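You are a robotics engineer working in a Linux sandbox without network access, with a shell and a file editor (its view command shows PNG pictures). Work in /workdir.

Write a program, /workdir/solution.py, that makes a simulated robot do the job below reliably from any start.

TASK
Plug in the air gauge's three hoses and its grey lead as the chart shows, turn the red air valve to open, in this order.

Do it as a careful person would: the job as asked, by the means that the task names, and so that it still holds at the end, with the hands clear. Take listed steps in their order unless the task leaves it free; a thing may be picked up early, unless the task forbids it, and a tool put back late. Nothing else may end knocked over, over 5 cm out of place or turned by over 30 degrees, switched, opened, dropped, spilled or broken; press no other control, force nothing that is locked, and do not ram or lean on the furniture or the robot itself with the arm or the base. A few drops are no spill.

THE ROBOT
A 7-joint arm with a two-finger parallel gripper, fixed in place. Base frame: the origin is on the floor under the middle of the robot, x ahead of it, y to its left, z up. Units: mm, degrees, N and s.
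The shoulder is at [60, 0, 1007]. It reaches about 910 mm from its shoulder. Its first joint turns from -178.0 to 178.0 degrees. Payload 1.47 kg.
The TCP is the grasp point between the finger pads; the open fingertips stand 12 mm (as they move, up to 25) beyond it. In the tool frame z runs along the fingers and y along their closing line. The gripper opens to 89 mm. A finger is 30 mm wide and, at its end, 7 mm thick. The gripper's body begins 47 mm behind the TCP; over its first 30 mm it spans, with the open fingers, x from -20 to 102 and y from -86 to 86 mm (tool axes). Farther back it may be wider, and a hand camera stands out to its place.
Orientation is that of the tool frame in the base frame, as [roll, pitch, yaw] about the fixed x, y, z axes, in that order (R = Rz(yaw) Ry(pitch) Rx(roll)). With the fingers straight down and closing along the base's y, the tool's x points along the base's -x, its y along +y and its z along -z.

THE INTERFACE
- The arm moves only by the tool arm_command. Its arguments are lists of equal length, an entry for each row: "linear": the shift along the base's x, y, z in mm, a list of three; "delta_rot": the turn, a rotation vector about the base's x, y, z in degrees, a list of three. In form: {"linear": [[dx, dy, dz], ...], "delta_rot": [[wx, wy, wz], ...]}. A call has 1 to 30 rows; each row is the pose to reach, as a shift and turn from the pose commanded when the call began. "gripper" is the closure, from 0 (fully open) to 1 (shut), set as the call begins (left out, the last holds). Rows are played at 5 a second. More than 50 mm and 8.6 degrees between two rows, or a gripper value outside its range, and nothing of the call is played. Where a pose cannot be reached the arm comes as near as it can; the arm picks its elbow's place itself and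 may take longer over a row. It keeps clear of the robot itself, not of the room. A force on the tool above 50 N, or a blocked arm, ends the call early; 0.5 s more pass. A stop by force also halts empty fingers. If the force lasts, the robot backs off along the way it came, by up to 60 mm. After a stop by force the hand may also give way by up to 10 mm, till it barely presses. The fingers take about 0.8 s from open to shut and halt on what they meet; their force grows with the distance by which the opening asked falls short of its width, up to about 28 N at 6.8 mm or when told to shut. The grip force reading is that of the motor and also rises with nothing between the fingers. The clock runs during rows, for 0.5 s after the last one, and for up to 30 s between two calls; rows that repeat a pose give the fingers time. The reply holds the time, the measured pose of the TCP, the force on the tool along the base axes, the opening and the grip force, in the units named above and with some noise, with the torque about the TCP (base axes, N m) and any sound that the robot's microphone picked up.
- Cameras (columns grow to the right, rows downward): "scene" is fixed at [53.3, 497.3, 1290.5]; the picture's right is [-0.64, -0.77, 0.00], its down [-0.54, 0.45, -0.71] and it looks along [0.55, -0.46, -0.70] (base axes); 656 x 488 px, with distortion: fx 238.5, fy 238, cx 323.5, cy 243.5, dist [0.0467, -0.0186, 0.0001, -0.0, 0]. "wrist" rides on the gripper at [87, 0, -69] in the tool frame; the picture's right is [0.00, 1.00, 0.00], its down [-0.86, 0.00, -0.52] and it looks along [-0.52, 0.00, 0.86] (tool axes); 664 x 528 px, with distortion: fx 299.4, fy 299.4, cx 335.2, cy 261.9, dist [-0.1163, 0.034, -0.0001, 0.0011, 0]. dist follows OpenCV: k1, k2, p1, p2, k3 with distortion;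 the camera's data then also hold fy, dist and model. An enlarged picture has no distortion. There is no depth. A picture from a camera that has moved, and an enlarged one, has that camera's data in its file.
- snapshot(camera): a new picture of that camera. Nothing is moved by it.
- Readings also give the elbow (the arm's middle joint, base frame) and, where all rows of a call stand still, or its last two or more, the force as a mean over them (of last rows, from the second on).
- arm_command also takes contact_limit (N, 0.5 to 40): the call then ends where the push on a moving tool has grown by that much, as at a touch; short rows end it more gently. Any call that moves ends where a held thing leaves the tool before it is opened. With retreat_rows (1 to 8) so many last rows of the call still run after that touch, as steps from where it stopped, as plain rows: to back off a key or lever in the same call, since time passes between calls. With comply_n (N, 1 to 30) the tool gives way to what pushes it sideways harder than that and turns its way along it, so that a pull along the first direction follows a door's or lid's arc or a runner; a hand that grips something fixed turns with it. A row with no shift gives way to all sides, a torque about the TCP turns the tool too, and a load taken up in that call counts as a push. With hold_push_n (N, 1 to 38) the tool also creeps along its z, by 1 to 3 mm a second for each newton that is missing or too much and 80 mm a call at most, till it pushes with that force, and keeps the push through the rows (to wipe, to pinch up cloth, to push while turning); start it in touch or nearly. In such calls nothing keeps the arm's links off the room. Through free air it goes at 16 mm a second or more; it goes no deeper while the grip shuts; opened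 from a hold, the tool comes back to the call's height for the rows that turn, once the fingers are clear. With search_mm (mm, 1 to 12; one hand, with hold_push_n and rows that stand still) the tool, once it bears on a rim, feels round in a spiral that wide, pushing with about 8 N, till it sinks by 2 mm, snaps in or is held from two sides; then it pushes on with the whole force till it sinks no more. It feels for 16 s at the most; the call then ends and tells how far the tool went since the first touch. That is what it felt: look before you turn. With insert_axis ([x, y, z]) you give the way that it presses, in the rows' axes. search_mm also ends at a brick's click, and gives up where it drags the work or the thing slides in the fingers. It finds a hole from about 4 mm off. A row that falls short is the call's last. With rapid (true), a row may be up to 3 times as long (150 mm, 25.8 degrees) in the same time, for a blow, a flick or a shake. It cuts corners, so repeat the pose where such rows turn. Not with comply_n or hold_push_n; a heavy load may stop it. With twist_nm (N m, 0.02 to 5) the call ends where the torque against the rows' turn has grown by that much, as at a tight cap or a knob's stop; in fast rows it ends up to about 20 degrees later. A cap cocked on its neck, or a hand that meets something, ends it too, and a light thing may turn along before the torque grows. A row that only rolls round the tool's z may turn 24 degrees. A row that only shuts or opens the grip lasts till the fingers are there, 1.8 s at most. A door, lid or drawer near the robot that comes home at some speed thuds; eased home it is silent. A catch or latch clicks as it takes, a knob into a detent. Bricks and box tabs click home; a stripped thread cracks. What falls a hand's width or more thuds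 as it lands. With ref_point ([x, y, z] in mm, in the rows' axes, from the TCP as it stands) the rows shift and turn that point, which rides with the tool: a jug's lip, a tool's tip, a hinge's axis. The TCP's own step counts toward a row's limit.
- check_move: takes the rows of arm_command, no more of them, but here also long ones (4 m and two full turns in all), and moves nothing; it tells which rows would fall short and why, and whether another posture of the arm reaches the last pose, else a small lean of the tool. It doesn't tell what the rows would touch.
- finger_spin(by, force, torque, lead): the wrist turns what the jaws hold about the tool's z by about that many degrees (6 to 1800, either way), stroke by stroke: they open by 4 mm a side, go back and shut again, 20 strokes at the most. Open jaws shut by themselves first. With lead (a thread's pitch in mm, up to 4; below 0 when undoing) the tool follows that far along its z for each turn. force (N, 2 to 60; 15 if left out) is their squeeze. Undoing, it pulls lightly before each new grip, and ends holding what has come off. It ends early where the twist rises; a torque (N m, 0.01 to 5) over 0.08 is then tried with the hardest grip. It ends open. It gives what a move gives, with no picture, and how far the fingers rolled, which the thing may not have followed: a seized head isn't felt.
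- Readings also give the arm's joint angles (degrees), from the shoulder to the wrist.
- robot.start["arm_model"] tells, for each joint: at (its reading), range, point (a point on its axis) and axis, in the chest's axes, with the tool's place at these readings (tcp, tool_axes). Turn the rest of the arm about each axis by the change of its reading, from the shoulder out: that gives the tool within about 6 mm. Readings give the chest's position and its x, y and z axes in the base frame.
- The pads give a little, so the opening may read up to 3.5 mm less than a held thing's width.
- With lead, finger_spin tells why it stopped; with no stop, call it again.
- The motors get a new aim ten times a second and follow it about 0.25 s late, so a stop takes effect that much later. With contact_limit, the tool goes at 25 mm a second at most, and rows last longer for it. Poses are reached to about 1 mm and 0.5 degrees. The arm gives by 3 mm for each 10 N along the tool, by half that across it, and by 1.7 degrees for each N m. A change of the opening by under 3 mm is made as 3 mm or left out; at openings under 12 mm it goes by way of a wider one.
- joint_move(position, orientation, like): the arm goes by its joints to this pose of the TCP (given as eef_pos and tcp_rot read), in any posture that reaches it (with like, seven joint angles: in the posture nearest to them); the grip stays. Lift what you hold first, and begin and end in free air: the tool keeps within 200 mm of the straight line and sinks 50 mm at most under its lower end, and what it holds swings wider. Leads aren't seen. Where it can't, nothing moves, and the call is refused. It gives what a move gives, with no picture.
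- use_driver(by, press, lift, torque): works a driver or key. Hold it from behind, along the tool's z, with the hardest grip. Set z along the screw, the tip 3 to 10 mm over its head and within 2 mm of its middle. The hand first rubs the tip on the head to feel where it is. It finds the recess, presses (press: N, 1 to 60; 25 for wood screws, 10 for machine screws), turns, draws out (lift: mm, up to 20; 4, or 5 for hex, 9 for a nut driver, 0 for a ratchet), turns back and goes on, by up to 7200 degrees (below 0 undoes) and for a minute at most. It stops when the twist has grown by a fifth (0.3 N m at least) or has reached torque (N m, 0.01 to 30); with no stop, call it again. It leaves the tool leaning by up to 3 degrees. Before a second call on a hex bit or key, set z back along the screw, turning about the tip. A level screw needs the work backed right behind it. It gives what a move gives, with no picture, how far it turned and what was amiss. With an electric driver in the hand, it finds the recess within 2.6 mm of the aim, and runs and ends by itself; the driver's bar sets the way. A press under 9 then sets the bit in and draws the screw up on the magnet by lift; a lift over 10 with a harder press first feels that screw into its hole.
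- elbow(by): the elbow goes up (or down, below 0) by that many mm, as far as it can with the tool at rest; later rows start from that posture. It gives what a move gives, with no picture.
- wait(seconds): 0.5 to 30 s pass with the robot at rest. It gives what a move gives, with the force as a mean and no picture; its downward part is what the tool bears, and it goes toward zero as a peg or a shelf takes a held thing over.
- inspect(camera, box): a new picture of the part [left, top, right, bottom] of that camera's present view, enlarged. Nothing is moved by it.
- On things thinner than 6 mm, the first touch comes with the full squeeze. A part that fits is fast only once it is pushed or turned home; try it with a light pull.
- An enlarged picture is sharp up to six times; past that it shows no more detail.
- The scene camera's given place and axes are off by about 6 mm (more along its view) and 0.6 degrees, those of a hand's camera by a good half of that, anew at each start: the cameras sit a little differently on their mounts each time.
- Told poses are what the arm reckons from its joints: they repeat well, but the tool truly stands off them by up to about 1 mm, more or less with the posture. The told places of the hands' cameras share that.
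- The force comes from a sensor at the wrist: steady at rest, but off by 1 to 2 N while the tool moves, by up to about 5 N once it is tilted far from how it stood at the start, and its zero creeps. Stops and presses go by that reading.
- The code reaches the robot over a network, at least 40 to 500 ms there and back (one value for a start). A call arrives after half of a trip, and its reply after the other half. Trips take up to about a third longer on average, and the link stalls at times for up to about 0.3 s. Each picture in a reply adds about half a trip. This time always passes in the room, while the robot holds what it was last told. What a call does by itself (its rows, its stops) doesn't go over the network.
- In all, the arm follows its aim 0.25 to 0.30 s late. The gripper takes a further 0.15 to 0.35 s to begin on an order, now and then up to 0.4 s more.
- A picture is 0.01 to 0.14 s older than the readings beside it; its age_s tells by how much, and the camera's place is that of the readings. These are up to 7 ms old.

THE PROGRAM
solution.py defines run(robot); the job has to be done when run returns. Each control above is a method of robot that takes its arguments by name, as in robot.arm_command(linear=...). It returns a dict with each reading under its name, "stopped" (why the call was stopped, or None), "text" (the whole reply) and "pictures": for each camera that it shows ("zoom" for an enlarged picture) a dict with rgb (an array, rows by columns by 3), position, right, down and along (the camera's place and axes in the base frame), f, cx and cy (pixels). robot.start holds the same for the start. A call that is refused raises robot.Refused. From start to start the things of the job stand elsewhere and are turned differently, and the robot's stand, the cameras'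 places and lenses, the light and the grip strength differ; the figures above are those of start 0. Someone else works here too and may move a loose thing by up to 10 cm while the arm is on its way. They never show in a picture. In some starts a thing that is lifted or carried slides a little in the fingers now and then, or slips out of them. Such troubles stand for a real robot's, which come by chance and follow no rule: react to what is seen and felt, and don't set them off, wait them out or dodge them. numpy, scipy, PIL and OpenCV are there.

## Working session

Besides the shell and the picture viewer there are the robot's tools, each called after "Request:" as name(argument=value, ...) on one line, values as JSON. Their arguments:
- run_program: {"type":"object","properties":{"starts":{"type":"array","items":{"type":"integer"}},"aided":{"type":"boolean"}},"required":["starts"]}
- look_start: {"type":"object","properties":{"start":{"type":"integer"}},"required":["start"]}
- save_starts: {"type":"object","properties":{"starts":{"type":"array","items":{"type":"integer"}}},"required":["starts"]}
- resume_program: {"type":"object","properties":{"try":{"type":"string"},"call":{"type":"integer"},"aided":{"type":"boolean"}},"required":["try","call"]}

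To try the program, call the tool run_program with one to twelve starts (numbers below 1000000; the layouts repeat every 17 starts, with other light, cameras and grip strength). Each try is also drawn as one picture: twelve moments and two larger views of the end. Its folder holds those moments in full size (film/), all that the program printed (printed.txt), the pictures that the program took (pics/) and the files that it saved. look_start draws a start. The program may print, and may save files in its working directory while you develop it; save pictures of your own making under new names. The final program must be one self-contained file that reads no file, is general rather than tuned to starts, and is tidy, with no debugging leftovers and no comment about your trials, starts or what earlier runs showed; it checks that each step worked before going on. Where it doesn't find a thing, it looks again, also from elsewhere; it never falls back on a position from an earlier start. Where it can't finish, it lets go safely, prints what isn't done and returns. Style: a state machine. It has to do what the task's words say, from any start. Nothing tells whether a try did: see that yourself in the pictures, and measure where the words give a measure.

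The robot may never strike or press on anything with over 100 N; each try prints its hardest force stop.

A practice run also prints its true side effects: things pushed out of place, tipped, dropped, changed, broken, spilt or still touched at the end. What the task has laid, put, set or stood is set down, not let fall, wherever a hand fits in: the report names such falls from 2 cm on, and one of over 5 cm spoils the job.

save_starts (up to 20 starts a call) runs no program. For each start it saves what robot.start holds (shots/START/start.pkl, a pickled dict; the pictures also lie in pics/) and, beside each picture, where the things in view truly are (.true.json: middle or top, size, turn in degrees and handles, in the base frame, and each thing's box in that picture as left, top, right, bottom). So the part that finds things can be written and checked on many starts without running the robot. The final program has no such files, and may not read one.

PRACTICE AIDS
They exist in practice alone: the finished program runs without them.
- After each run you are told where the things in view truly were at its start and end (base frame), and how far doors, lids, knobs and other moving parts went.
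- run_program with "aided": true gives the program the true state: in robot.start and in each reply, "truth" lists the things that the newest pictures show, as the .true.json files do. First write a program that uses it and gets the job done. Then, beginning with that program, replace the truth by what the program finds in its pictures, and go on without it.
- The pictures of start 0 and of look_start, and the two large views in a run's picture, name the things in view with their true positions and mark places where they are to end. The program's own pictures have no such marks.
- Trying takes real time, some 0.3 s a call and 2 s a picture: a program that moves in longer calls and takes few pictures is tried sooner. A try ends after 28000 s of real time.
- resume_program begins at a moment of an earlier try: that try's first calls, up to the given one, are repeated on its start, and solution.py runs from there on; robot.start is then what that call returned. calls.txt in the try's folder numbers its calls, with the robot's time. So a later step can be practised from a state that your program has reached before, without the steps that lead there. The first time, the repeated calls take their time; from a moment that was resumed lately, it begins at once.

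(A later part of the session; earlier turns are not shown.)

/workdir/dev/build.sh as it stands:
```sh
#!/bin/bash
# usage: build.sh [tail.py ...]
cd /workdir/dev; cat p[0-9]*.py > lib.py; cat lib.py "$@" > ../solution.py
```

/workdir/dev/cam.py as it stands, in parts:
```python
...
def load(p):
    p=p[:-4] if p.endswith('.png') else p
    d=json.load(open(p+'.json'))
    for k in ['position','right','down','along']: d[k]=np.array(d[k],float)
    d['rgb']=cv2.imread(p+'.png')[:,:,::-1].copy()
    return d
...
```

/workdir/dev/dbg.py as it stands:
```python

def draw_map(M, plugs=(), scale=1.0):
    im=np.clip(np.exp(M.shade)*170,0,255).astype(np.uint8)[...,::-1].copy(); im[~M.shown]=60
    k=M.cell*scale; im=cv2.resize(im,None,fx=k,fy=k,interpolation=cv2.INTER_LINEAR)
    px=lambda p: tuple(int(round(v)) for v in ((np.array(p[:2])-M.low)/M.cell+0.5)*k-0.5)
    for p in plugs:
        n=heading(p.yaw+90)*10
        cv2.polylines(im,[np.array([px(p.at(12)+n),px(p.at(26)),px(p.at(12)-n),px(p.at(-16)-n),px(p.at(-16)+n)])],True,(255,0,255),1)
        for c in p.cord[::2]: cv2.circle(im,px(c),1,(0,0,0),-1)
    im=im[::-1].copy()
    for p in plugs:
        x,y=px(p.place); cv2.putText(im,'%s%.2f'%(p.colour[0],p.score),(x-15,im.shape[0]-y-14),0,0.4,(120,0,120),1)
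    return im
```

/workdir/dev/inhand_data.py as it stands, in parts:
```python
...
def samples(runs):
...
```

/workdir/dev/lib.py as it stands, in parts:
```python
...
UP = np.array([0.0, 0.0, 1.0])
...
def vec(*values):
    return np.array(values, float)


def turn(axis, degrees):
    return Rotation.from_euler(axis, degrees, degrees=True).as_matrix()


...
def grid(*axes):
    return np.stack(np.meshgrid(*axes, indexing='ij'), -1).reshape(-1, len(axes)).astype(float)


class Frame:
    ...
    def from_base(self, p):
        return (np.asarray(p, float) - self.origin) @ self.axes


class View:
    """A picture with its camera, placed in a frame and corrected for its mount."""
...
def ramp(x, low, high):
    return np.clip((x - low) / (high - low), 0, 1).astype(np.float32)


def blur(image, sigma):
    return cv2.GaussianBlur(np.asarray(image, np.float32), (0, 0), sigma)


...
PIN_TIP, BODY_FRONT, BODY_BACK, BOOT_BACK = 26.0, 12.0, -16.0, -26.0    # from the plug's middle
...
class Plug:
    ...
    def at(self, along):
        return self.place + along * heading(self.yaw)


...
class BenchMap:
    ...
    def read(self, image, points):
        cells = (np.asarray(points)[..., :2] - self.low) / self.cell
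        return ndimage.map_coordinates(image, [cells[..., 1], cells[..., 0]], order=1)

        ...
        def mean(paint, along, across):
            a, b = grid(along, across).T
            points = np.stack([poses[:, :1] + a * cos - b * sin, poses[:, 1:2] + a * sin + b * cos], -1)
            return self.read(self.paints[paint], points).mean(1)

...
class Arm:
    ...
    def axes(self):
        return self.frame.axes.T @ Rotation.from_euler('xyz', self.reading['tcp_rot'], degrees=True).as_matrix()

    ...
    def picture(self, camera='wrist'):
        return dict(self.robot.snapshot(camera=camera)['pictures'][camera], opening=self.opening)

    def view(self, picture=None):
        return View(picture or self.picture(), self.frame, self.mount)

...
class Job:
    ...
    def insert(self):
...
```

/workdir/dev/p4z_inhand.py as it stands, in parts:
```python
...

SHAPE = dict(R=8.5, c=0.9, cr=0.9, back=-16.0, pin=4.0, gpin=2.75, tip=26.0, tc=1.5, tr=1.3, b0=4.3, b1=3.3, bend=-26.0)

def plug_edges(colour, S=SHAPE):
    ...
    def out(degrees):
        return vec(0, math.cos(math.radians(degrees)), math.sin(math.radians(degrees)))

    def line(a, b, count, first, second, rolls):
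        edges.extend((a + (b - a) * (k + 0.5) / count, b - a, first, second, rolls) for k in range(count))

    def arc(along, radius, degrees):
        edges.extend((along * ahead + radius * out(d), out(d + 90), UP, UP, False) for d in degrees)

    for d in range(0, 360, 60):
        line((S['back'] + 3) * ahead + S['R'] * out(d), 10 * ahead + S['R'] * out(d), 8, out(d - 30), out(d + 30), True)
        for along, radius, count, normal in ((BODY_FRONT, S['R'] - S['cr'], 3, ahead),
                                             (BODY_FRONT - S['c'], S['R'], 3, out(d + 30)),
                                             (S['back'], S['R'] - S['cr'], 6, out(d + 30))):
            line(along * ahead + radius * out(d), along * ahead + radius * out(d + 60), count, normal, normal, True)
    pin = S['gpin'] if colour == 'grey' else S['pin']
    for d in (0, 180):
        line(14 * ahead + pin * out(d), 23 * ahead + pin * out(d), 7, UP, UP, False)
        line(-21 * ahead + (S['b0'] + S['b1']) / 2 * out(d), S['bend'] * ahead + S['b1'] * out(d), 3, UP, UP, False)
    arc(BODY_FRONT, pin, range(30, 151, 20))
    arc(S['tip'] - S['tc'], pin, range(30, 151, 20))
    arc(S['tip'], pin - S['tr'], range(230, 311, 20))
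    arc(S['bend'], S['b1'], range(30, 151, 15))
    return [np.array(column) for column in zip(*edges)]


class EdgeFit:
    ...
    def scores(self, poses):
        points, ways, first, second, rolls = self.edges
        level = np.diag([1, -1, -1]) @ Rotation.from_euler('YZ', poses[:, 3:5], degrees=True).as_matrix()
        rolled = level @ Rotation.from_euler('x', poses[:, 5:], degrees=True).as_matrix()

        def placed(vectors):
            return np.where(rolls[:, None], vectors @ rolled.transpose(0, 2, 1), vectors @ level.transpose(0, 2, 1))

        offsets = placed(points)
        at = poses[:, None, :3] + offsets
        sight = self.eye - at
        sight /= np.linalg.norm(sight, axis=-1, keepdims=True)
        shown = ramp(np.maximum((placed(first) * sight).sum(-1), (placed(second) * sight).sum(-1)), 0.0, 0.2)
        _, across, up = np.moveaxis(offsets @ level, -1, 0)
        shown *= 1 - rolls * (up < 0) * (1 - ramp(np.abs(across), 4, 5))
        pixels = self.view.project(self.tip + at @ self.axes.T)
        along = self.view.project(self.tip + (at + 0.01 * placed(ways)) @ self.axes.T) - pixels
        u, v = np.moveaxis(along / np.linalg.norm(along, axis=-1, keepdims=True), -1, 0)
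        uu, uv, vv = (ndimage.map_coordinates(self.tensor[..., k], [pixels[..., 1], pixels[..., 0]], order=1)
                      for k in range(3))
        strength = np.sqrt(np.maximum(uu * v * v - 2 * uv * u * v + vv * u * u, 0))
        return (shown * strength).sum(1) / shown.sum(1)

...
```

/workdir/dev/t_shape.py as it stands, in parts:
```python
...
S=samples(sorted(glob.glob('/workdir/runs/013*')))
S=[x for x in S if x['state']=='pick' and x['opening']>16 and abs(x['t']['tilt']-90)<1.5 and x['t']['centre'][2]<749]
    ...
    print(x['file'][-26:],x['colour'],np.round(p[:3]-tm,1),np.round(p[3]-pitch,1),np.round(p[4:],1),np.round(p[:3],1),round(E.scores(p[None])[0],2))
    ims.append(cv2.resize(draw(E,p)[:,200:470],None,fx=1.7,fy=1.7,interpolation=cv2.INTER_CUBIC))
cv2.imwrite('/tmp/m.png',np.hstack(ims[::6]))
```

View /tmp/m.png

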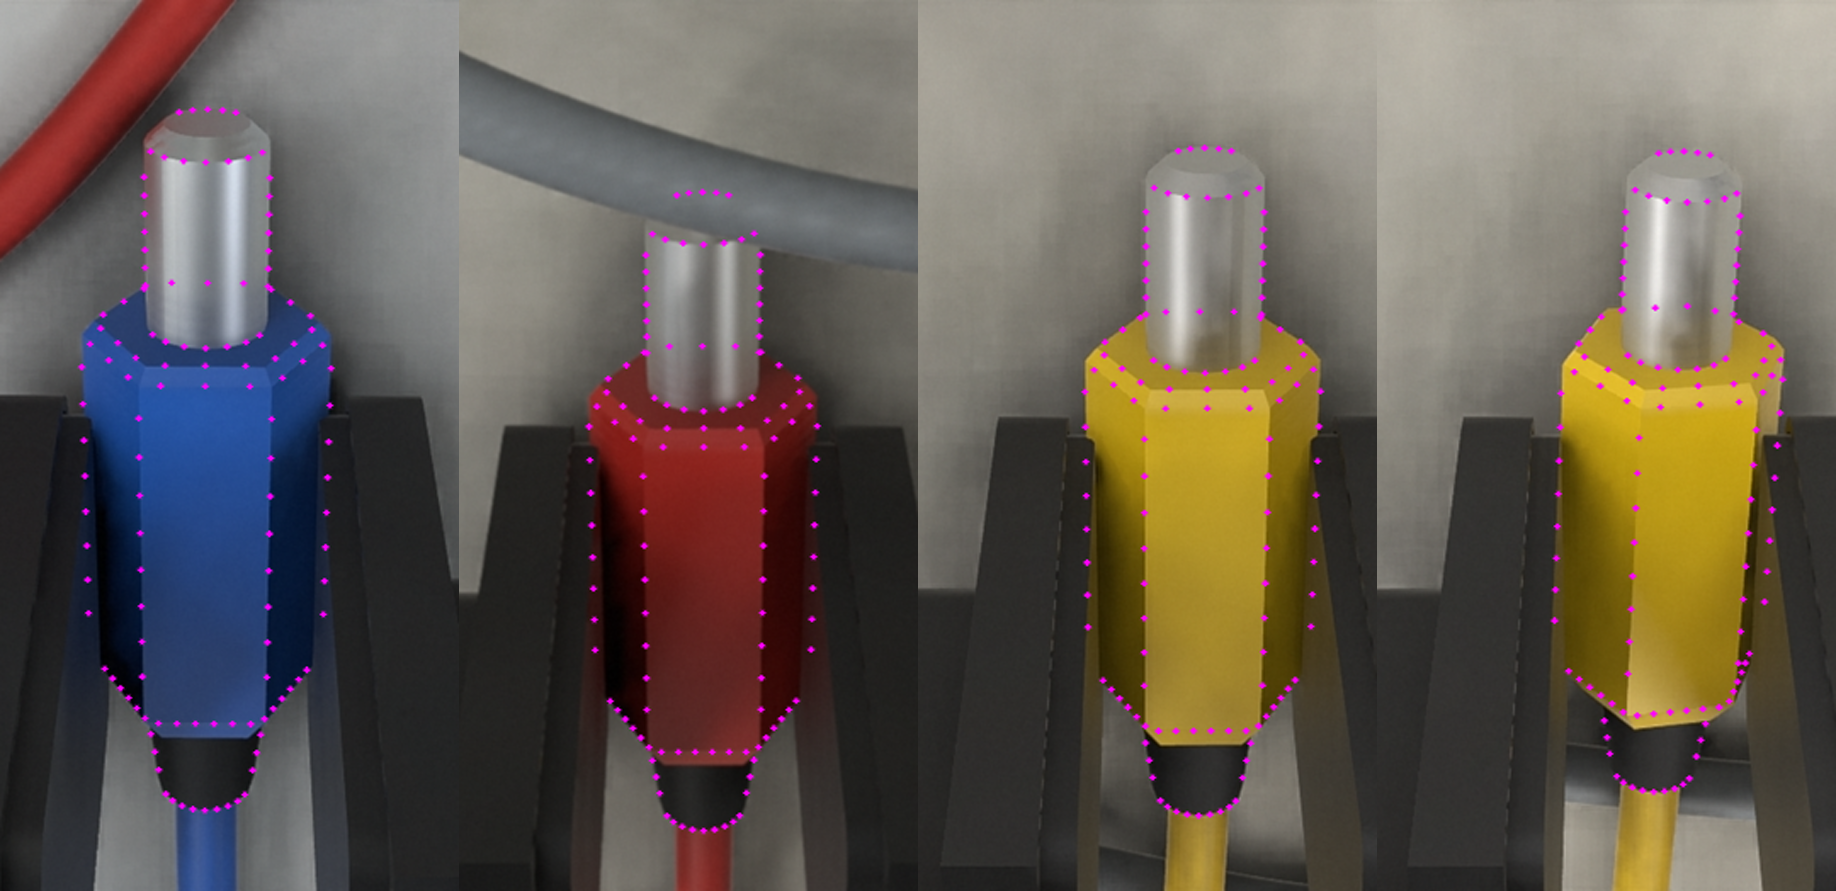

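```bash
cd /workdir && python3 - <<'E'
s=open('dev/p4z_inhand.py').read()
s=s.replace("SHAPE = dict(R=8.5, c=0.9, cr=0.9, back=-16.0, pin=4.0, gpin=2.75, tip=26.0, tc=1.5, tr=1.3, b0=4.3, b1=3.3, bend=-26.0)",
"SHAPE = dict(R=8.5, c=1.0, cr=0.9, back=-17.8, rc=1.0, rr=0.9, pin=4.0, gpin=2.8, tip=26.0, tc=1.3, tr=1.2, b0=4.2, b1=3.4, bend=-25.9)")
s=s.replace("""                                             (S['back'], S['R'] - S['cr'], 6, out(d + 30))):""",
"""                                             (S['back'] + S['rc'], S['R'], 3, out(d + 30)),
                                             (S['back'], S['R'] - S['rr'], 5, out(d + 30) - 0.9 * ahead)):""")
s=s.replace("line(-21 * ahead + (S['b0'] + S['b1']) / 2 * out(d)","line(-21 * ahead + S['b0'] * out(d)")
s=s.replace("""        _, across, up = np.moveaxis(offsets @ level, -1, 0)
        shown *= 1 - rolls * (up < 0) * (1 - ramp(np.abs(across), 4, 5))
""","""        _, across, up = np.moveaxis(offsets @ level, -1, 0)
        shown *= 1 - rolls * (up < 0) * (1 - ramp(np.abs(across), 4, 5))
        shown *= 1 - (at[..., 0] < 15) * ramp(np.abs(across), 7.6, 8.2)
""")
open('dev/p4z_inhand.py','w').write(s)
E
dev/build.sh dbg.py x_full.py; time python3 dev/t_shape.py
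```

```text
0 {'R': 8.5, 'c': 1.0, 'cr': 0.9, 'back': -17.2, 'rc': 0.9, 'rr': 1.4, 'pin': 4.1, 'gpin': 2.8, 'tip': 26.0, 'tc': 1.2, 'tr': 1.2, 'b0': 4.2, 'b1': 3.4, 'bend': -25.9} 0.6504218798014924
1 {'R': 8.5, 'c': 1.0, 'cr': 0.9, 'back': -17.2, 'rc': 0.9, 'rr': 1.4, 'pin': 4.1, 'gpin': 2.8, 'tip': 26.0, 'tc': 1.2, 'tr': 1.1, 'b0': 4.2, 'b1': 3.4, 'bend': -25.9} 0.6524072633364866
2 {'R': 8.5, 'c': 1.0, 'cr': 0.9, 'back': -17.2, 'rc': 0.9, 'rr': 1.4, 'pin': 4.1, 'gpin': 2.8, 'tip': 26.0, 'tc': 1.2, 'tr': 1.0, 'b0': 4.2, 'b1': 3.4, 'bend': -25.9} 0.653135548570404
3 {'R': 8.5, 'c': 1.0, 'cr': 0.9, 'back': -17.2, 'rc': 0.9, 'rr': 1.4, 'pin': 4.1, 'gpin': 2.8, 'tip': 26.0, 'tc': 1.2, 'tr': 1.0, 'b0': 4.2, 'b1': 3.4, 'bend': -25.9} 0.6529045084455598
4 {'R': 8.5, 'c': 1.0, 'cr': 0.9, 'back': -17.2, 'rc': 0.9, 'rr': 1.4, 'pin': 4.1, 'gpin': 2.8, 'tip': 26.0, 'tc': 1.2, 'tr': 1.0, 'b0': 4.2, 'b1': 3.4, 'bend': -25.9} 0.6530394630026848
5 {'R': 8.5, 'c': 1.0, 'cr': 0.9, 'back': -17.2, 'rc': 0.9, 'rr': 1.4, 'pin': 4.1, 'gpin': 2.8, 'tip': 26.0, 'tc': 1.2, 'tr': 1.0, 'b0': 4.2, 'b1': 3.4, 'bend': -25.9} 0.6529700203105508
6 {'R': 8.5, 'c': 1.0, 'cr': 0.9, 'back': -17.2, 'rc': 0.9, 'rr': 1.4, 'pin': 4.1, 'gpin': 2.8, 'tip': 26.0, 'tc': 1.2, 'tr': 1.0, 'b0': 4.2, 'b1': 3.4, 'bend': -25.9} 0.6528166198265098
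3_start1/pics/260_zoom.png blue [ 0.8 -0.  -0.7] 0.9 [-0.2  0.1] [10.1  0.3 -3.6] 0.7
3_start1/pics/315_zoom.png red [-0.5  0.9 -1. ] 0.7 [ 0.4 -1.5] [ 7.1  0.5 -4.3] 0.69
3_start1/pics/385_zoom.png blue [-0.1  0.6 -0.7] 1.2 [ 0.  -0.3] [ 6.8  1.  -4.1] 0.7
3_start3/pics/163_zoom.png yellow [-2.3  1.1  0.2] 0.8 [-0.1 -0.1] [ 7.7  1.2 -2.6] 0.71
3_start3/pics/211_zoom.png grey [-2.1  0.3  0.1] 0.6 [-0.3 -0.3] [ 7.4  0.7 -2.6] 0.64
3_start3/pics/256_zoom.png red [0.2 0.9 0.7] 1.0 [ 0.1 -0.3] [ 7.  -0.  -2.5] 0.67
3_start3/pics/506_zoom.png red [0.8 1.1 1. ] 0.9 [ 0.2 -0.2] [ 7.6  0.4 -2.3] 0.71
3_start3/pics/636_zoom.png red [ 2.2 -1.3  3.9] 1.7 [ 1.2 -0.2] [ 8.8 -2.5  0.4] 0.13
3_start3/pics/675_zoom.png blue [-1.9  1.8  0.7] 1.1 [0.4 0.3] [ 7.7  1.5 -2.3] 0.7
3_start3/pics/851_zoom.png blue [ 1.  -0.   0.9] 0.9 [-0.1  0. ] [ 7.2 -0.6 -2.5] 0.75
3_start3/pics/989_zoom.png grey [ 1.6  1.5 -0. ] 0.4 [-0.  -1.1] [ 7.1  0.2 -1.4] 0.65
_start6/pics/1070_zoom.png yellow [-0.8  0.4  0.6] 2.2 [ 0.4 -0.6] [ 7.2  0.7 -2.3] 0.71
_start6/pics/1119_zoom.png yellow [-1.4  0.1  0.5] 2.6 [-0.1  0.6] [ 7.9  0.5 -2.3] 0.69
_start6/pics/1304_zoom.png yellow [-1.2  1.1  0.3] 2.4 [-0.   0.3] [ 7.9  0.9 -2.3] 0.69
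_start6/pics/1391_zoom.png yellow [-1.2  0.9  0.3] 2.2 [-0.2  0.5] [ 7.3  0.5 -2.9] 0.7
3_start6/pics/150_zoom.png blue [ 2.6 -0.6 -0.4] 2.0 [0.9 5.4] [9.7 0.3 0.1] 0.41
3_start6/pics/196_zoom.png yellow [-1.8 -1.   0.7] 0.9 [ 0.  -0.7] [ 6.6 -0.8 -2.3] 0.72
3_start6/pics/774_zoom.png yellow [-1.1  0.4  1.7] 0.6 [0.5 1.3] [ 7.   0.9 -1.9] 0.71
3_start6/pics/859_zoom.png yellow [-1.4  0.7  1.3] 1.1 [-2.  11.2] [5.7 1.5 1.1] 0.65
3_start7/pics/271_zoom.png red [-1.4  0.8 -1.4] 1.0 [ 0.4 -0.1] [ 7.6  1.2 -4.7] 0.7
3_start7/pics/311_zoom.png red [-0.1 -1.9 -0.8] 1.1 [-0.1  0. ] [ 6.8 -1.  -4.5] 0.7
3_start7/pics/453_zoom.png blue [-0.4 -1.1 -0.7] 0.9 [0.3 0. ] [ 7.1 -1.1 -4.1] 0.69
3_start7/pics/490_zoom.png grey [-1.1 -0.5 -1.8] 0.9 [ 0.3 -8.5] [ 8.2  0.7 -0.9] 0.64
3_start7/pics/539_zoom.png grey [-1.6 -0.  -0.8] 0.9 [0.1 0.4] [ 8.6  0.4 -4. ] 0.62
real	0m31.389s
user	0m31.212s
sys	0m0.267s
```

View /tmp/m.png

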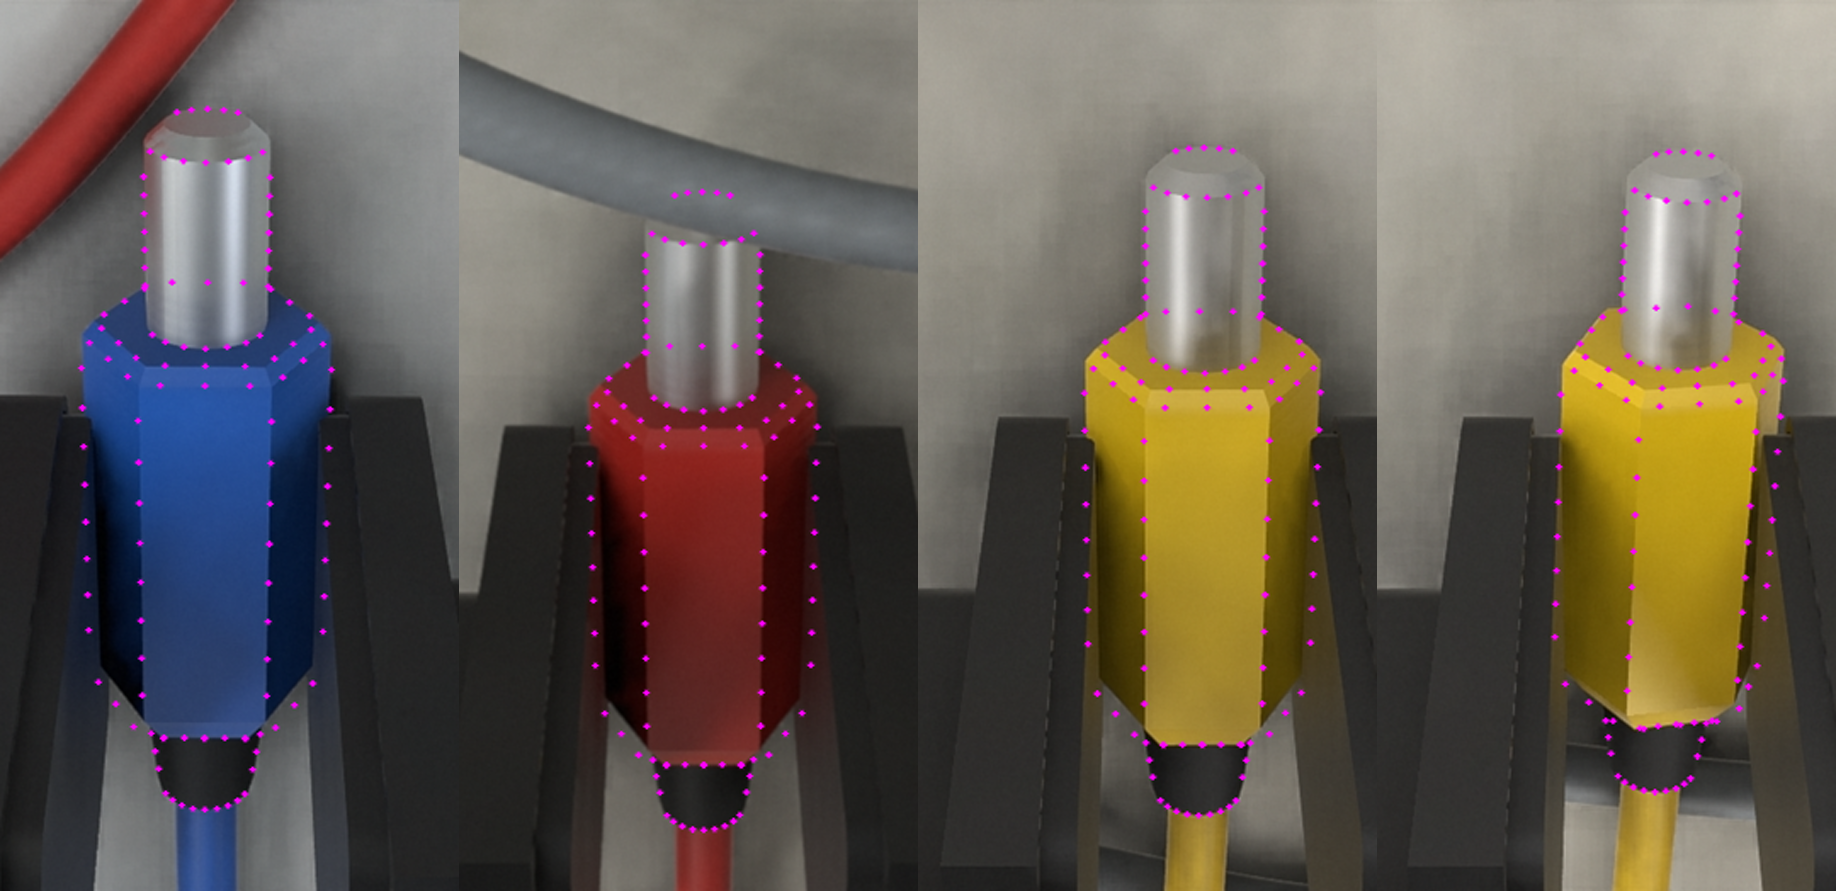

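```bash
cd /workdir && sed -i "s/back=-17.8, rc=1.0, rr=0.9/back=-18.0, rc=3.0, rr=1.2/; s/out(d + 30) - 0.9 \* ahead/out(d + 30) - 0.4 * ahead/" dev/p4z_inhand.py && dev/build.sh dbg.py x_full.py; sed -i 's/ims\[::6\]/ims[:19:6]/; s/fx=1.7,fy=1.7/fx=1.3,fy=1.3/' dev/t_shape.py; python3 dev/t_shape.py | cut -c1-220 | awk 'NR>5 && NR<19'
```

```text
5 {'R': 8.5, 'c': 1.0, 'cr': 0.9, 'back': -17.4, 'rc': 2.6, 'rr': 1.7, 'pin': 4.1, 'gpin': 2.9, 'tip': 26.1, 'tc': 1.3, 'tr': 1.2, 'b0': 4.2, 'b1': 3.5, 'bend': -25.9} 0.6715123469880006
6 {'R': 8.5, 'c': 1.0, 'cr': 0.9, 'back': -17.4, 'rc': 2.6, 'rr': 1.7, 'pin': 4.1, 'gpin': 2.9, 'tip': 26.1, 'tc': 1.3, 'tr': 1.2, 'b0': 4.2, 'b1': 3.5, 'bend': -25.9} 0.671264409572449
3_start1/pics/260_zoom.png blue [ 0.7 -0.  -0.6] 0.8 [-0.2  0.2] [10.   0.3 -3.5] 0.73
3_start1/pics/315_zoom.png red [-0.6  0.9 -0.9] 0.6 [ 0.3 -1.2] [ 7.   0.5 -4.2] 0.73
3_start1/pics/385_zoom.png blue [-0.   0.6 -0.8] 1.0 [-0.  -0.2] [ 6.9  1.  -4.1] 0.73
3_start3/pics/163_zoom.png yellow [-2.3  1.1  0.3] 0.6 [-0.1 -0.1] [ 7.6  1.2 -2.6] 0.73
3_start3/pics/211_zoom.png grey [-2.2  0.3  0.3] 0.7 [-0.4 -0.4] [ 7.2  0.8 -2.4] 0.66
3_start3/pics/256_zoom.png red [0.2 0.9 0.8] 0.9 [ 0.1 -0.3] [ 7.   0.  -2.4] 0.69
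3_start3/pics/506_zoom.png red [0.8 1.1 1. ] 0.7 [ 0.2 -0.1] [ 7.6  0.4 -2.3] 0.73
3_start3/pics/636_zoom.png red [ 2.8 -1.3  3.2] 1.5 [ 0.5 -0. ] [ 9.4 -2.4 -0.2] 0.12
3_start3/pics/675_zoom.png blue [-1.9  1.9  0.7] 0.9 [0.4 0.2] [ 7.7  1.6 -2.2] 0.72
3_start3/pics/851_zoom.png blue [ 1.1 -0.   0.8] 0.5 [-0.  -0.1] [ 7.4 -0.6 -2.6] 0.76
3_start3/pics/989_zoom.png grey [1.4 1.5 0.3] 0.3 [ 0.  -0.9] [ 6.9  0.2 -1.1] 0.66
```

View /tmp/m.png

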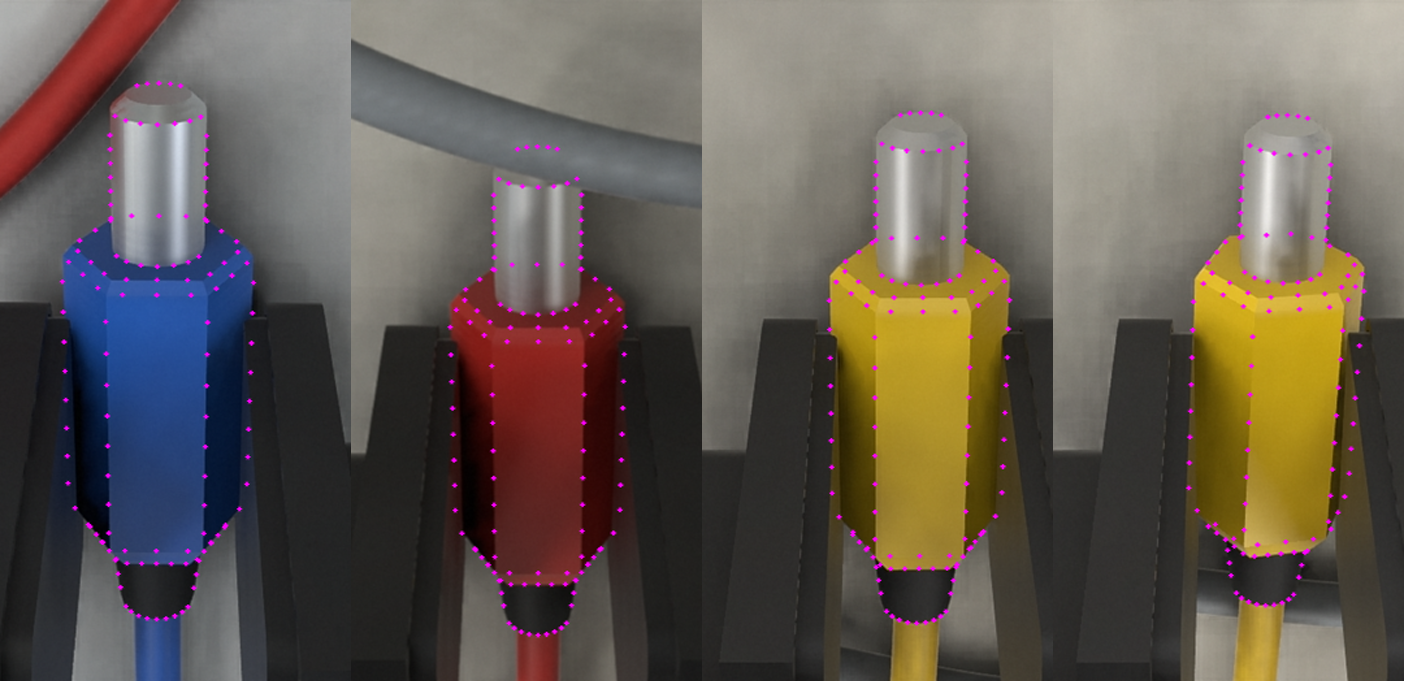

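```bash
cd /workdir && cat > dev/p4z_inhand.py <<'E'

# ---------------------------------------------------------------- the plug in the fingers

def plug_edges(colour):
    """Points on a plug's edges in its own axes, with the edges' directions and the normals
    of the faces that meet there; the last array marks those that roll with the hexagon."""
    ahead, edges = vec(1, 0, 0), []

    def out(degrees):
        return vec(0, math.cos(math.radians(degrees)), math.sin(math.radians(degrees)))

    def line(start, end, count, normals=(UP, UP), rolls=False):
        a, b = (along * ahead + radius * out(degrees) for along, radius, degrees in (start, end))
        edges.extend((a + (b - a) * (k + 0.5) / count, b - a, *normals, rolls) for k in range(count))

    def arc(along, radius, degrees):
        edges.extend((along * ahead + radius * out(d), out(d + 90), UP, UP, False) for d in degrees)

    for d in range(0, 360, 60):
        side = out(d + 30)
        line((-14, 8.5, d), (10, 8.5, d), 8, (out(d - 30), side), True)
        for along, radius, count, normal in ((BODY_FRONT, 7.6, 3, ahead), (11, 8.5, 3, side),
                                             (-14.8, 8.5, 3, side), (-17.4, 6.8, 5, side - 0.4 * ahead)):
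            line((along, radius, d), (along, radius, d + 60), count, (normal, normal), True)
    pin = 2.9 if colour == 'grey' else 4.1
    for d in (0, 180):
        line((14, pin, d), (23, pin, d), 7)
        line((-21, 4.2, d), (BOOT_BACK, 3.5, d), 3)
    arc(BODY_FRONT, pin, range(30, 151, 20))
    arc(PIN_TIP - 1.2, pin, range(30, 151, 20))
    arc(PIN_TIP, pin - 1.2, range(230, 311, 20))
    arc(BOOT_BACK, 3.5, range(30, 151, 15))
    return [np.array(column) for column in zip(*edges)]


class EdgeFit:
    """Scores poses of a held plug by the edges in an enlarged wrist picture.  A pose is the
    middle in the tool's axes from the fingertips, the tool pitch at which the plug is level,
    its skew and its roll."""

    def __init__(self, view, tip, axes, colour):
        self.edges = plug_edges(colour)
        self.image = np.log(view.rgb.astype(np.float32) + 12)
        self.eye = axes.T @ (view.place - tip)
        self.lens = axes.T @ view.axes @ np.array([[view.focal[0], 0, 0], [0, view.focal[1], 0], [*view.centre, 1]])
        self.pixel = view.focal[0] / 1240
        self.tensor = None

    def sharpen(self, sigma):
        """Measure the picture's edges at this scale, each against the strongest near it."""
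        sigma *= self.pixel
        smooth = blur(self.image, sigma)
        du, dv = cv2.Sobel(smooth, -1, 1, 0) * sigma / 8, cv2.Sobel(smooth, -1, 0, 1) * sigma / 8
        tensor = np.stack([(du * du).sum(2), (du * dv).sum(2), (dv * dv).sum(2)], -1)
        size = 2 * round(1.5 * sigma) + 1
        strongest = blur(cv2.dilate(np.sqrt(tensor[..., 0] + tensor[..., 2]), np.ones((size, size), np.uint8)), sigma)
        self.tensor = tensor / (strongest[..., None] + 0.04) ** 2

    def scores(self, poses):
        points, ways, first, second, rolls = self.edges
        level = np.diag([1, -1, -1]) @ Rotation.from_euler('YZ', poses[:, 3:5], degrees=True).as_matrix()
        rolled = level @ Rotation.from_euler('x', poses[:, 5:], degrees=True).as_matrix()

        def placed(vectors):
            return np.where(rolls[:, None], vectors @ rolled.transpose(0, 2, 1), vectors @ level.transpose(0, 2, 1))

        offsets = placed(points)
        sight = poses[:, None, :3] + offsets - self.eye
        facing = np.minimum((placed(first) * sight).sum(-1), (placed(second) * sight).sum(-1))
        _, across, up = np.moveaxis(offsets @ level, -1, 0)
        behind_pin = rolls * (up < 0) * (1 - ramp(np.abs(across), 4, 5))
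        in_pads = (sight[..., 0] + self.eye[0] < 15) * ramp(np.abs(across), 7.6, 8.2)
        shown = ramp(-facing, 0, 22) * (1 - behind_pin) * (1 - in_pads)
        seen, step = sight @ self.lens, placed(ways) @ self.lens
        pixels = seen[..., :2] / seen[..., 2:]
        u, v = np.moveaxis(step[..., :2] - pixels * step[..., 2:], -1, 0)
        uu, uv, vv = np.moveaxis(cv2.remap(self.tensor, pixels.astype(np.float32), None, cv2.INTER_LINEAR), -1, 0)
        strength = np.sqrt(np.maximum(uu * v * v - 2 * uv * u * v + vv * u * u, 0) / (u * u + v * v))
        return (shown * strength).sum(1) / shown.sum(1)

    def best(self, middle, pitch):
        """The pose that fits best near this guess, and its score."""
        deeper = (middle - self.eye) / np.linalg.norm(middle - self.eye)
        moves = np.eye(6)
        moves[:3, :3] = np.cross((0, 1, 0), deeper), deeper, (0, 1, 0)
        self.sharpen(6.0)
        poses = []
        for roll in range(-30, 30, 12):
            trials = np.r_[middle, pitch, 0, 0] + grid(np.arange(-11, 11.1, 1), (-5, 0, 5), np.arange(-2.4, 2.5, 1.2),
                                                       np.arange(-14, 22, 7), (0,), (roll,)) @ moves
            poses.extend(trials[np.argsort(-self.scores(trials))[:3]])
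        poses = np.array(poses)
        scatter = np.random.default_rng(0).normal(size=(9, 40, 6)) * (0.4, 1.5, 0.3, 2.5, 1.0, 5.0) @ moves
        for sigma, spread, keep in ((4.0, 1.2, 6), (2.5, 0.9, 2), (1.8, 0.5, 1), (1.4, 0.25, 1)):
            self.sharpen(sigma)
            for k, steps in enumerate(scatter):
                trials = poses[:, None] + np.r_[steps, -steps] * spread * 0.92 ** k
                scores = self.scores(trials.reshape(-1, 6)).reshape(len(poses), -1)
                poses = np.take_along_axis(trials, np.argsort(-scores)[:, :7, None], 1).mean(1)
            poses = poses[np.argsort(-self.scores(poses))[:keep]]
        return poses[0], float(self.scores(poses)[0])
E
dev/build.sh dbg.py x_full.py
cat > dev/t_hand.py <<'E'
import sys; sys.path.insert(0,'/workdir/dev')
from inhand_data import *
import time
def setup(x):
    v=View(cam.load(x['file']),x['fr'],x['mount']); E=EdgeFit(v,x['tip'],x['axes'],x['colour']); E.view=v
    pitch=math.degrees(math.asin(x['axes'][2,0]))
    tm=x['axes'].T@(x['fr'].from_base(x['t']['centre'])-x['tip'])
    return E,np.r_[x['held'],pitch,0,0],tm,pitch
def draw(E,p):
    im=E.view.rgb[...,::-1].copy(); pts,_,f1,f2,rolls=E.edges
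    L=np.diag([1,-1,-1])@Rotation.from_euler('YZ',p[3:5],degrees=True).as_matrix(); R=L@turn('x',p[5])
    for q,r,a,b in zip(pts,rolls,f1,f2):
        M=R if r else L; at=p[:3]+M@q; h=(at-E.eye)@E.lens
        if max((M@a)@(E.eye-at),(M@b)@(E.eye-at))>0: cv2.circle(im,tuple(np.round(h[:2]/h[2]*8).astype(int)),10,(255,0,255),-1,cv2.LINE_AA,3)
    return im
def one(x):
    E,g,tm,pitch=setup(x); t=time.time(); p,sc=E.best(g[:3],pitch)
    return dict(f=x['file'][-27:],st=x['state'],c=x['colour'],w=x['opening'],p=p,sc=sc,err=p[:3]-tm,perr=p[3]-(pitch+90-x['t']['tilt']),tilt=x['t']['tilt'],t=time.time()-t,im=draw(E,p)[:,200:470])
if __name__=='__main__':
    import multiprocessing as mp
    cv2.setNumThreads(1)
    S=samples(sorted(glob.glob('/workdir/runs/013*')))
    R=mp.Pool(2).map(one,S); pickle.dump(R,open('/tmp/hand.pkl','wb'))
    print(np.mean([r['t'] for r in R]))
    for st in ('pick','carry'):
        Q=[r for r in R if r['st']==st]; print(st,np.histogram([r['sc'] for r in Q],np.arange(0.2,0.81,0.05))[0])
    bad=[r for r in R if r['sc']<0.56 or abs(r['perr'])>2.5 or np.abs(r['err']).max()>3]
    for r in bad[:40]: print(r['f'],r['st'],r['c'],r['w'],np.round(r['p'],1),round(r['sc'],2),np.round(r['err'],1),round(r['perr'],1),r['tilt'])
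    ims=[r['im'] for r in bad[:14]]
    while len(ims)<14: ims.append(R[0]['im']*0)
    cv2.imwrite('/tmp/m.png',np.vstack([np.hstack(ims[:7]),np.hstack(ims[7:14])]))
E
OMP_NUM_THREADS=1 python3 dev/t_hand.py
```

```text
1.0868872410758248
pick [ 0  0  0  0  0  0  1 21 14 39 13  0]
carry [ 0  0  0  6  4 12  9 24 29  4  0  0]
13_start1/pics/214_zoom.png pick grey 15.2 [ 7.6  1.  -2.6 12.8 -1.1 23.9] 0.53 [-0.1  0.5 -0.7] 0.5 87
13_start1/pics/217_zoom.png carry grey 15.2 [ 8.   1.  -2.2 13.2 -0.7 23.3] 0.52 [ 0.3  0.7 -0.3] 1.0 87
13_start1/pics/318_zoom.png carry red 15.5 [  3.8   0.8   1.6  11.2   1.6 -18.3] 0.38 [-3.4  0.9  2.6] 1.3 89
13_start1/pics/439_zoom.png carry red 16.3 [ 6.7  1.  -6.6 24.5  0.1  0.7] 0.49 [-0.3  0.6 -0.1] 1.4 76
13_start1/pics/481_zoom.png carry red 16.3 [ 6.2  0.7 -2.4  9.8  0.4 -8.7] 0.42 [-2.4  1.1  1.7] 0.6 90
13_start1/pics/508_zoom.png carry red 15.2 [ -0.1   0.5   0.8  10.5   0.8 -21.5] 0.4 [-6.5  0.3  5.1] 1.1 90
13_start1/pics/558_zoom.png pick red 16.3 [  7.6   0.9 -10.3  28.3   0.4  -5.7] 0.55 [ 0.9  1.2 -1.7] 0.3 71
13_start1/pics/580_zoom.png carry red 16.3 [ 9.5  0.8 -5.  18.   0.  -2.2] 0.54 [ 0.2  1.1 -0.8] 0.9 82
13_start1/pics/609_zoom.png carry red 16.3 [ 5.   0.9 -5.9 22.8 -0.  -0.3] 0.49 [-1.   1.1  0.7] 0.1 76
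13_start1/pics/694_zoom.png carry red 16.3 [ 7.1  0.9 -6.5 23.3  0.2 -0.5] 0.49 [ 0.   0.7 -0.3] 0.3 76
13_start1/pics/718_zoom.png carry red 16.3 [ 7.   0.1 -6.7 23.6  0.3  0.1] 0.51 [ 1.   1.3 -0.3] 0.5 76
13_start1/pics/746_zoom.png carry red 16.3 [  7.6   1.   -7.7  23.4   0.  -10.4] 0.55 [ 0.6  0.8 -0. ] 1.4 77
13_start1/pics/787_zoom.png carry red 16.3 [ 6.4  1.3 -6.1 22.6  0.3  0.3] 0.49 [0.4 0.8 0.2] 0.1 76
13_start1/pics/816_zoom.png carry red 16.3 [ 7.   0.8 -7.3 22.   0.  -1.3] 0.49 [ 0.7  0.3 -0.4] 0.6 77
13_start1/pics/841_zoom.png carry red 16.3 [ 7.5  0.7 -7.  24.5 -0.3 -3. ] 0.48 [ 0.5  0.8 -0.5] 0.5 75
13_start1/pics/867_zoom.png carry red 15.5 [  7.6   1.   -8.4  20.9  -0.1 -16.3] 0.54 [ 0.8  1.2 -0.1] 0.9 79
13_start1/pics/894_zoom.png carry red 16.3 [ 7.1  0.9 -7.  24.1 -0.1 -2.3] 0.49 [ 0.1  1.  -0.4] 1.2 76
13_start1/pics/919_zoom.png carry red 16.3 [ 7.1  1.2 -7.8 23.  -0.1 -8.8] 0.53 [ 0.   0.8 -0.7] 1.1 77
13_start1/pics/946_zoom.png carry red 16.3 [ 6.7  1.1 -8.1 21.6  0.2 -9.4] 0.52 [ 0.4  0.3 -0.4] 0.6 78
13_start1/pics/973_zoom.png carry red 16.3 [ 7.   1.  -7.  25.6 -0.  -0.2] 0.46 [ 0.3  0.9 -0.3] 3.0 76
3_start1/pics/1001_zoom.png carry red 16.3 [-0.8  0.9  0.7 41.3 -0.5 -4. ] 0.44 [-7.9  1.3  7.9] 18.1 76
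3_start1/pics/1024_zoom.png carry red 16.3 [ 6.8  1.  -7.5 24.4  0.2 -3.2] 0.49 [-0.1  0.8 -0.9] 0.2 75
3_start1/pics/1049_zoom.png carry red 16.3 [ 7.9  0.9 -6.9 23.3 -0.  -0.1] 0.47 [ 0.9  0.5 -0.2] 0.4 76
3_start1/pics/1076_zoom.png carry red 16.3 [ 5.2  0.9 -4.9 22.9  0.1 -6. ] 0.44 [-1.3  0.7  1.5] -1.3 75
3_start1/pics/1102_zoom.png carry red 16.3 [ 7.1  0.8 -6.7 24.1  0.2 -0.2] 0.47 [ 0.1  0.6 -0.2] 1.1 76
3_start1/pics/1128_zoom.png carry red 16.3 [ 7.1  1.  -7.5 23.7  0.  -6.8] 0.5 [ 0.3  0.9 -0.7] 0.8 76
13_start3/pics/217_zoom.png carry grey 16.4 [ 9.1  1.3 -1.4  9.8  0.2 -0.3] 0.55 [-1.5  1.9  1.5] 0.6 90
13_start3/pics/598_zoom.png carry red 16.7 [ 3.6  1.   1.8 10.4  0.7  0.6] 0.4 [-5.3  1.7  4.8] 1.8 90
13_start3/pics/636_zoom.png pick red 16.4 [  4.2  -2.8   5.6  20.9   0.7 -14.1] 0.12 [-2.5 -1.6  9.1] 11.6 90
13_start3/pics/640_zoom.png carry red 16.4 [ 5.4  1.3 -1.6 10.2 -0.3 -0.6] 0.41 [-1.5  2.   1.9] 1.1 90
13_start3/pics/716_zoom.png pick blue 16.7 [-2.3  1.6 -2.7  1.4 -2.8 22.8] 0.15 [-11.9   2.7   0.1] -7.5 90
13_start6/pics/305_zoom.png pick yellow 17.1 [-2.5  0.1  6.9 30.2  1.8 21.3] 0.07 [-19.3   0.2  41.5] 23.5 92
13_start6/pics/533_zoom.png carry red 16.8 [ 3.7  1.   0.4 10.1  0.4  0.3] 0.4 [-4.6  1.   3.6] 0.9 90
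13_start6/pics/576_zoom.png carry red 16.8 [ 4.2  1.1 -1.7 14.7  0.7  0.7] 0.39 [-3.8  1.   2.7] 0.6 85
13_start6/pics/618_zoom.png carry red 16.8 [ 4.5  1.1 -2.  14.6  0.5 -0.1] 0.39 [-3.9  0.9  2.4] 0.6 85
13_start7/pics/103_zoom.png carry blue 14.4 [  5.9  -0.5   0.3   9.5   0.  -31.5] 0.53 [-2.5 -1.2 -1.1] 0.3 90
13_start7/pics/213_zoom.png carry yellow 16.3 [ 5.7 -0.2 -7.9 21.2  0.7 -0.5] 0.53 [-0.9 -0.8 -1.7] 1.2 79
13_start7/pics/313_zoom.png carry red 16.3 [ 4.2 -0.5 -3.3 10.7  0.3 -0.1] 0.52 [-3.7 -0.8  0.3] 1.7 90
```

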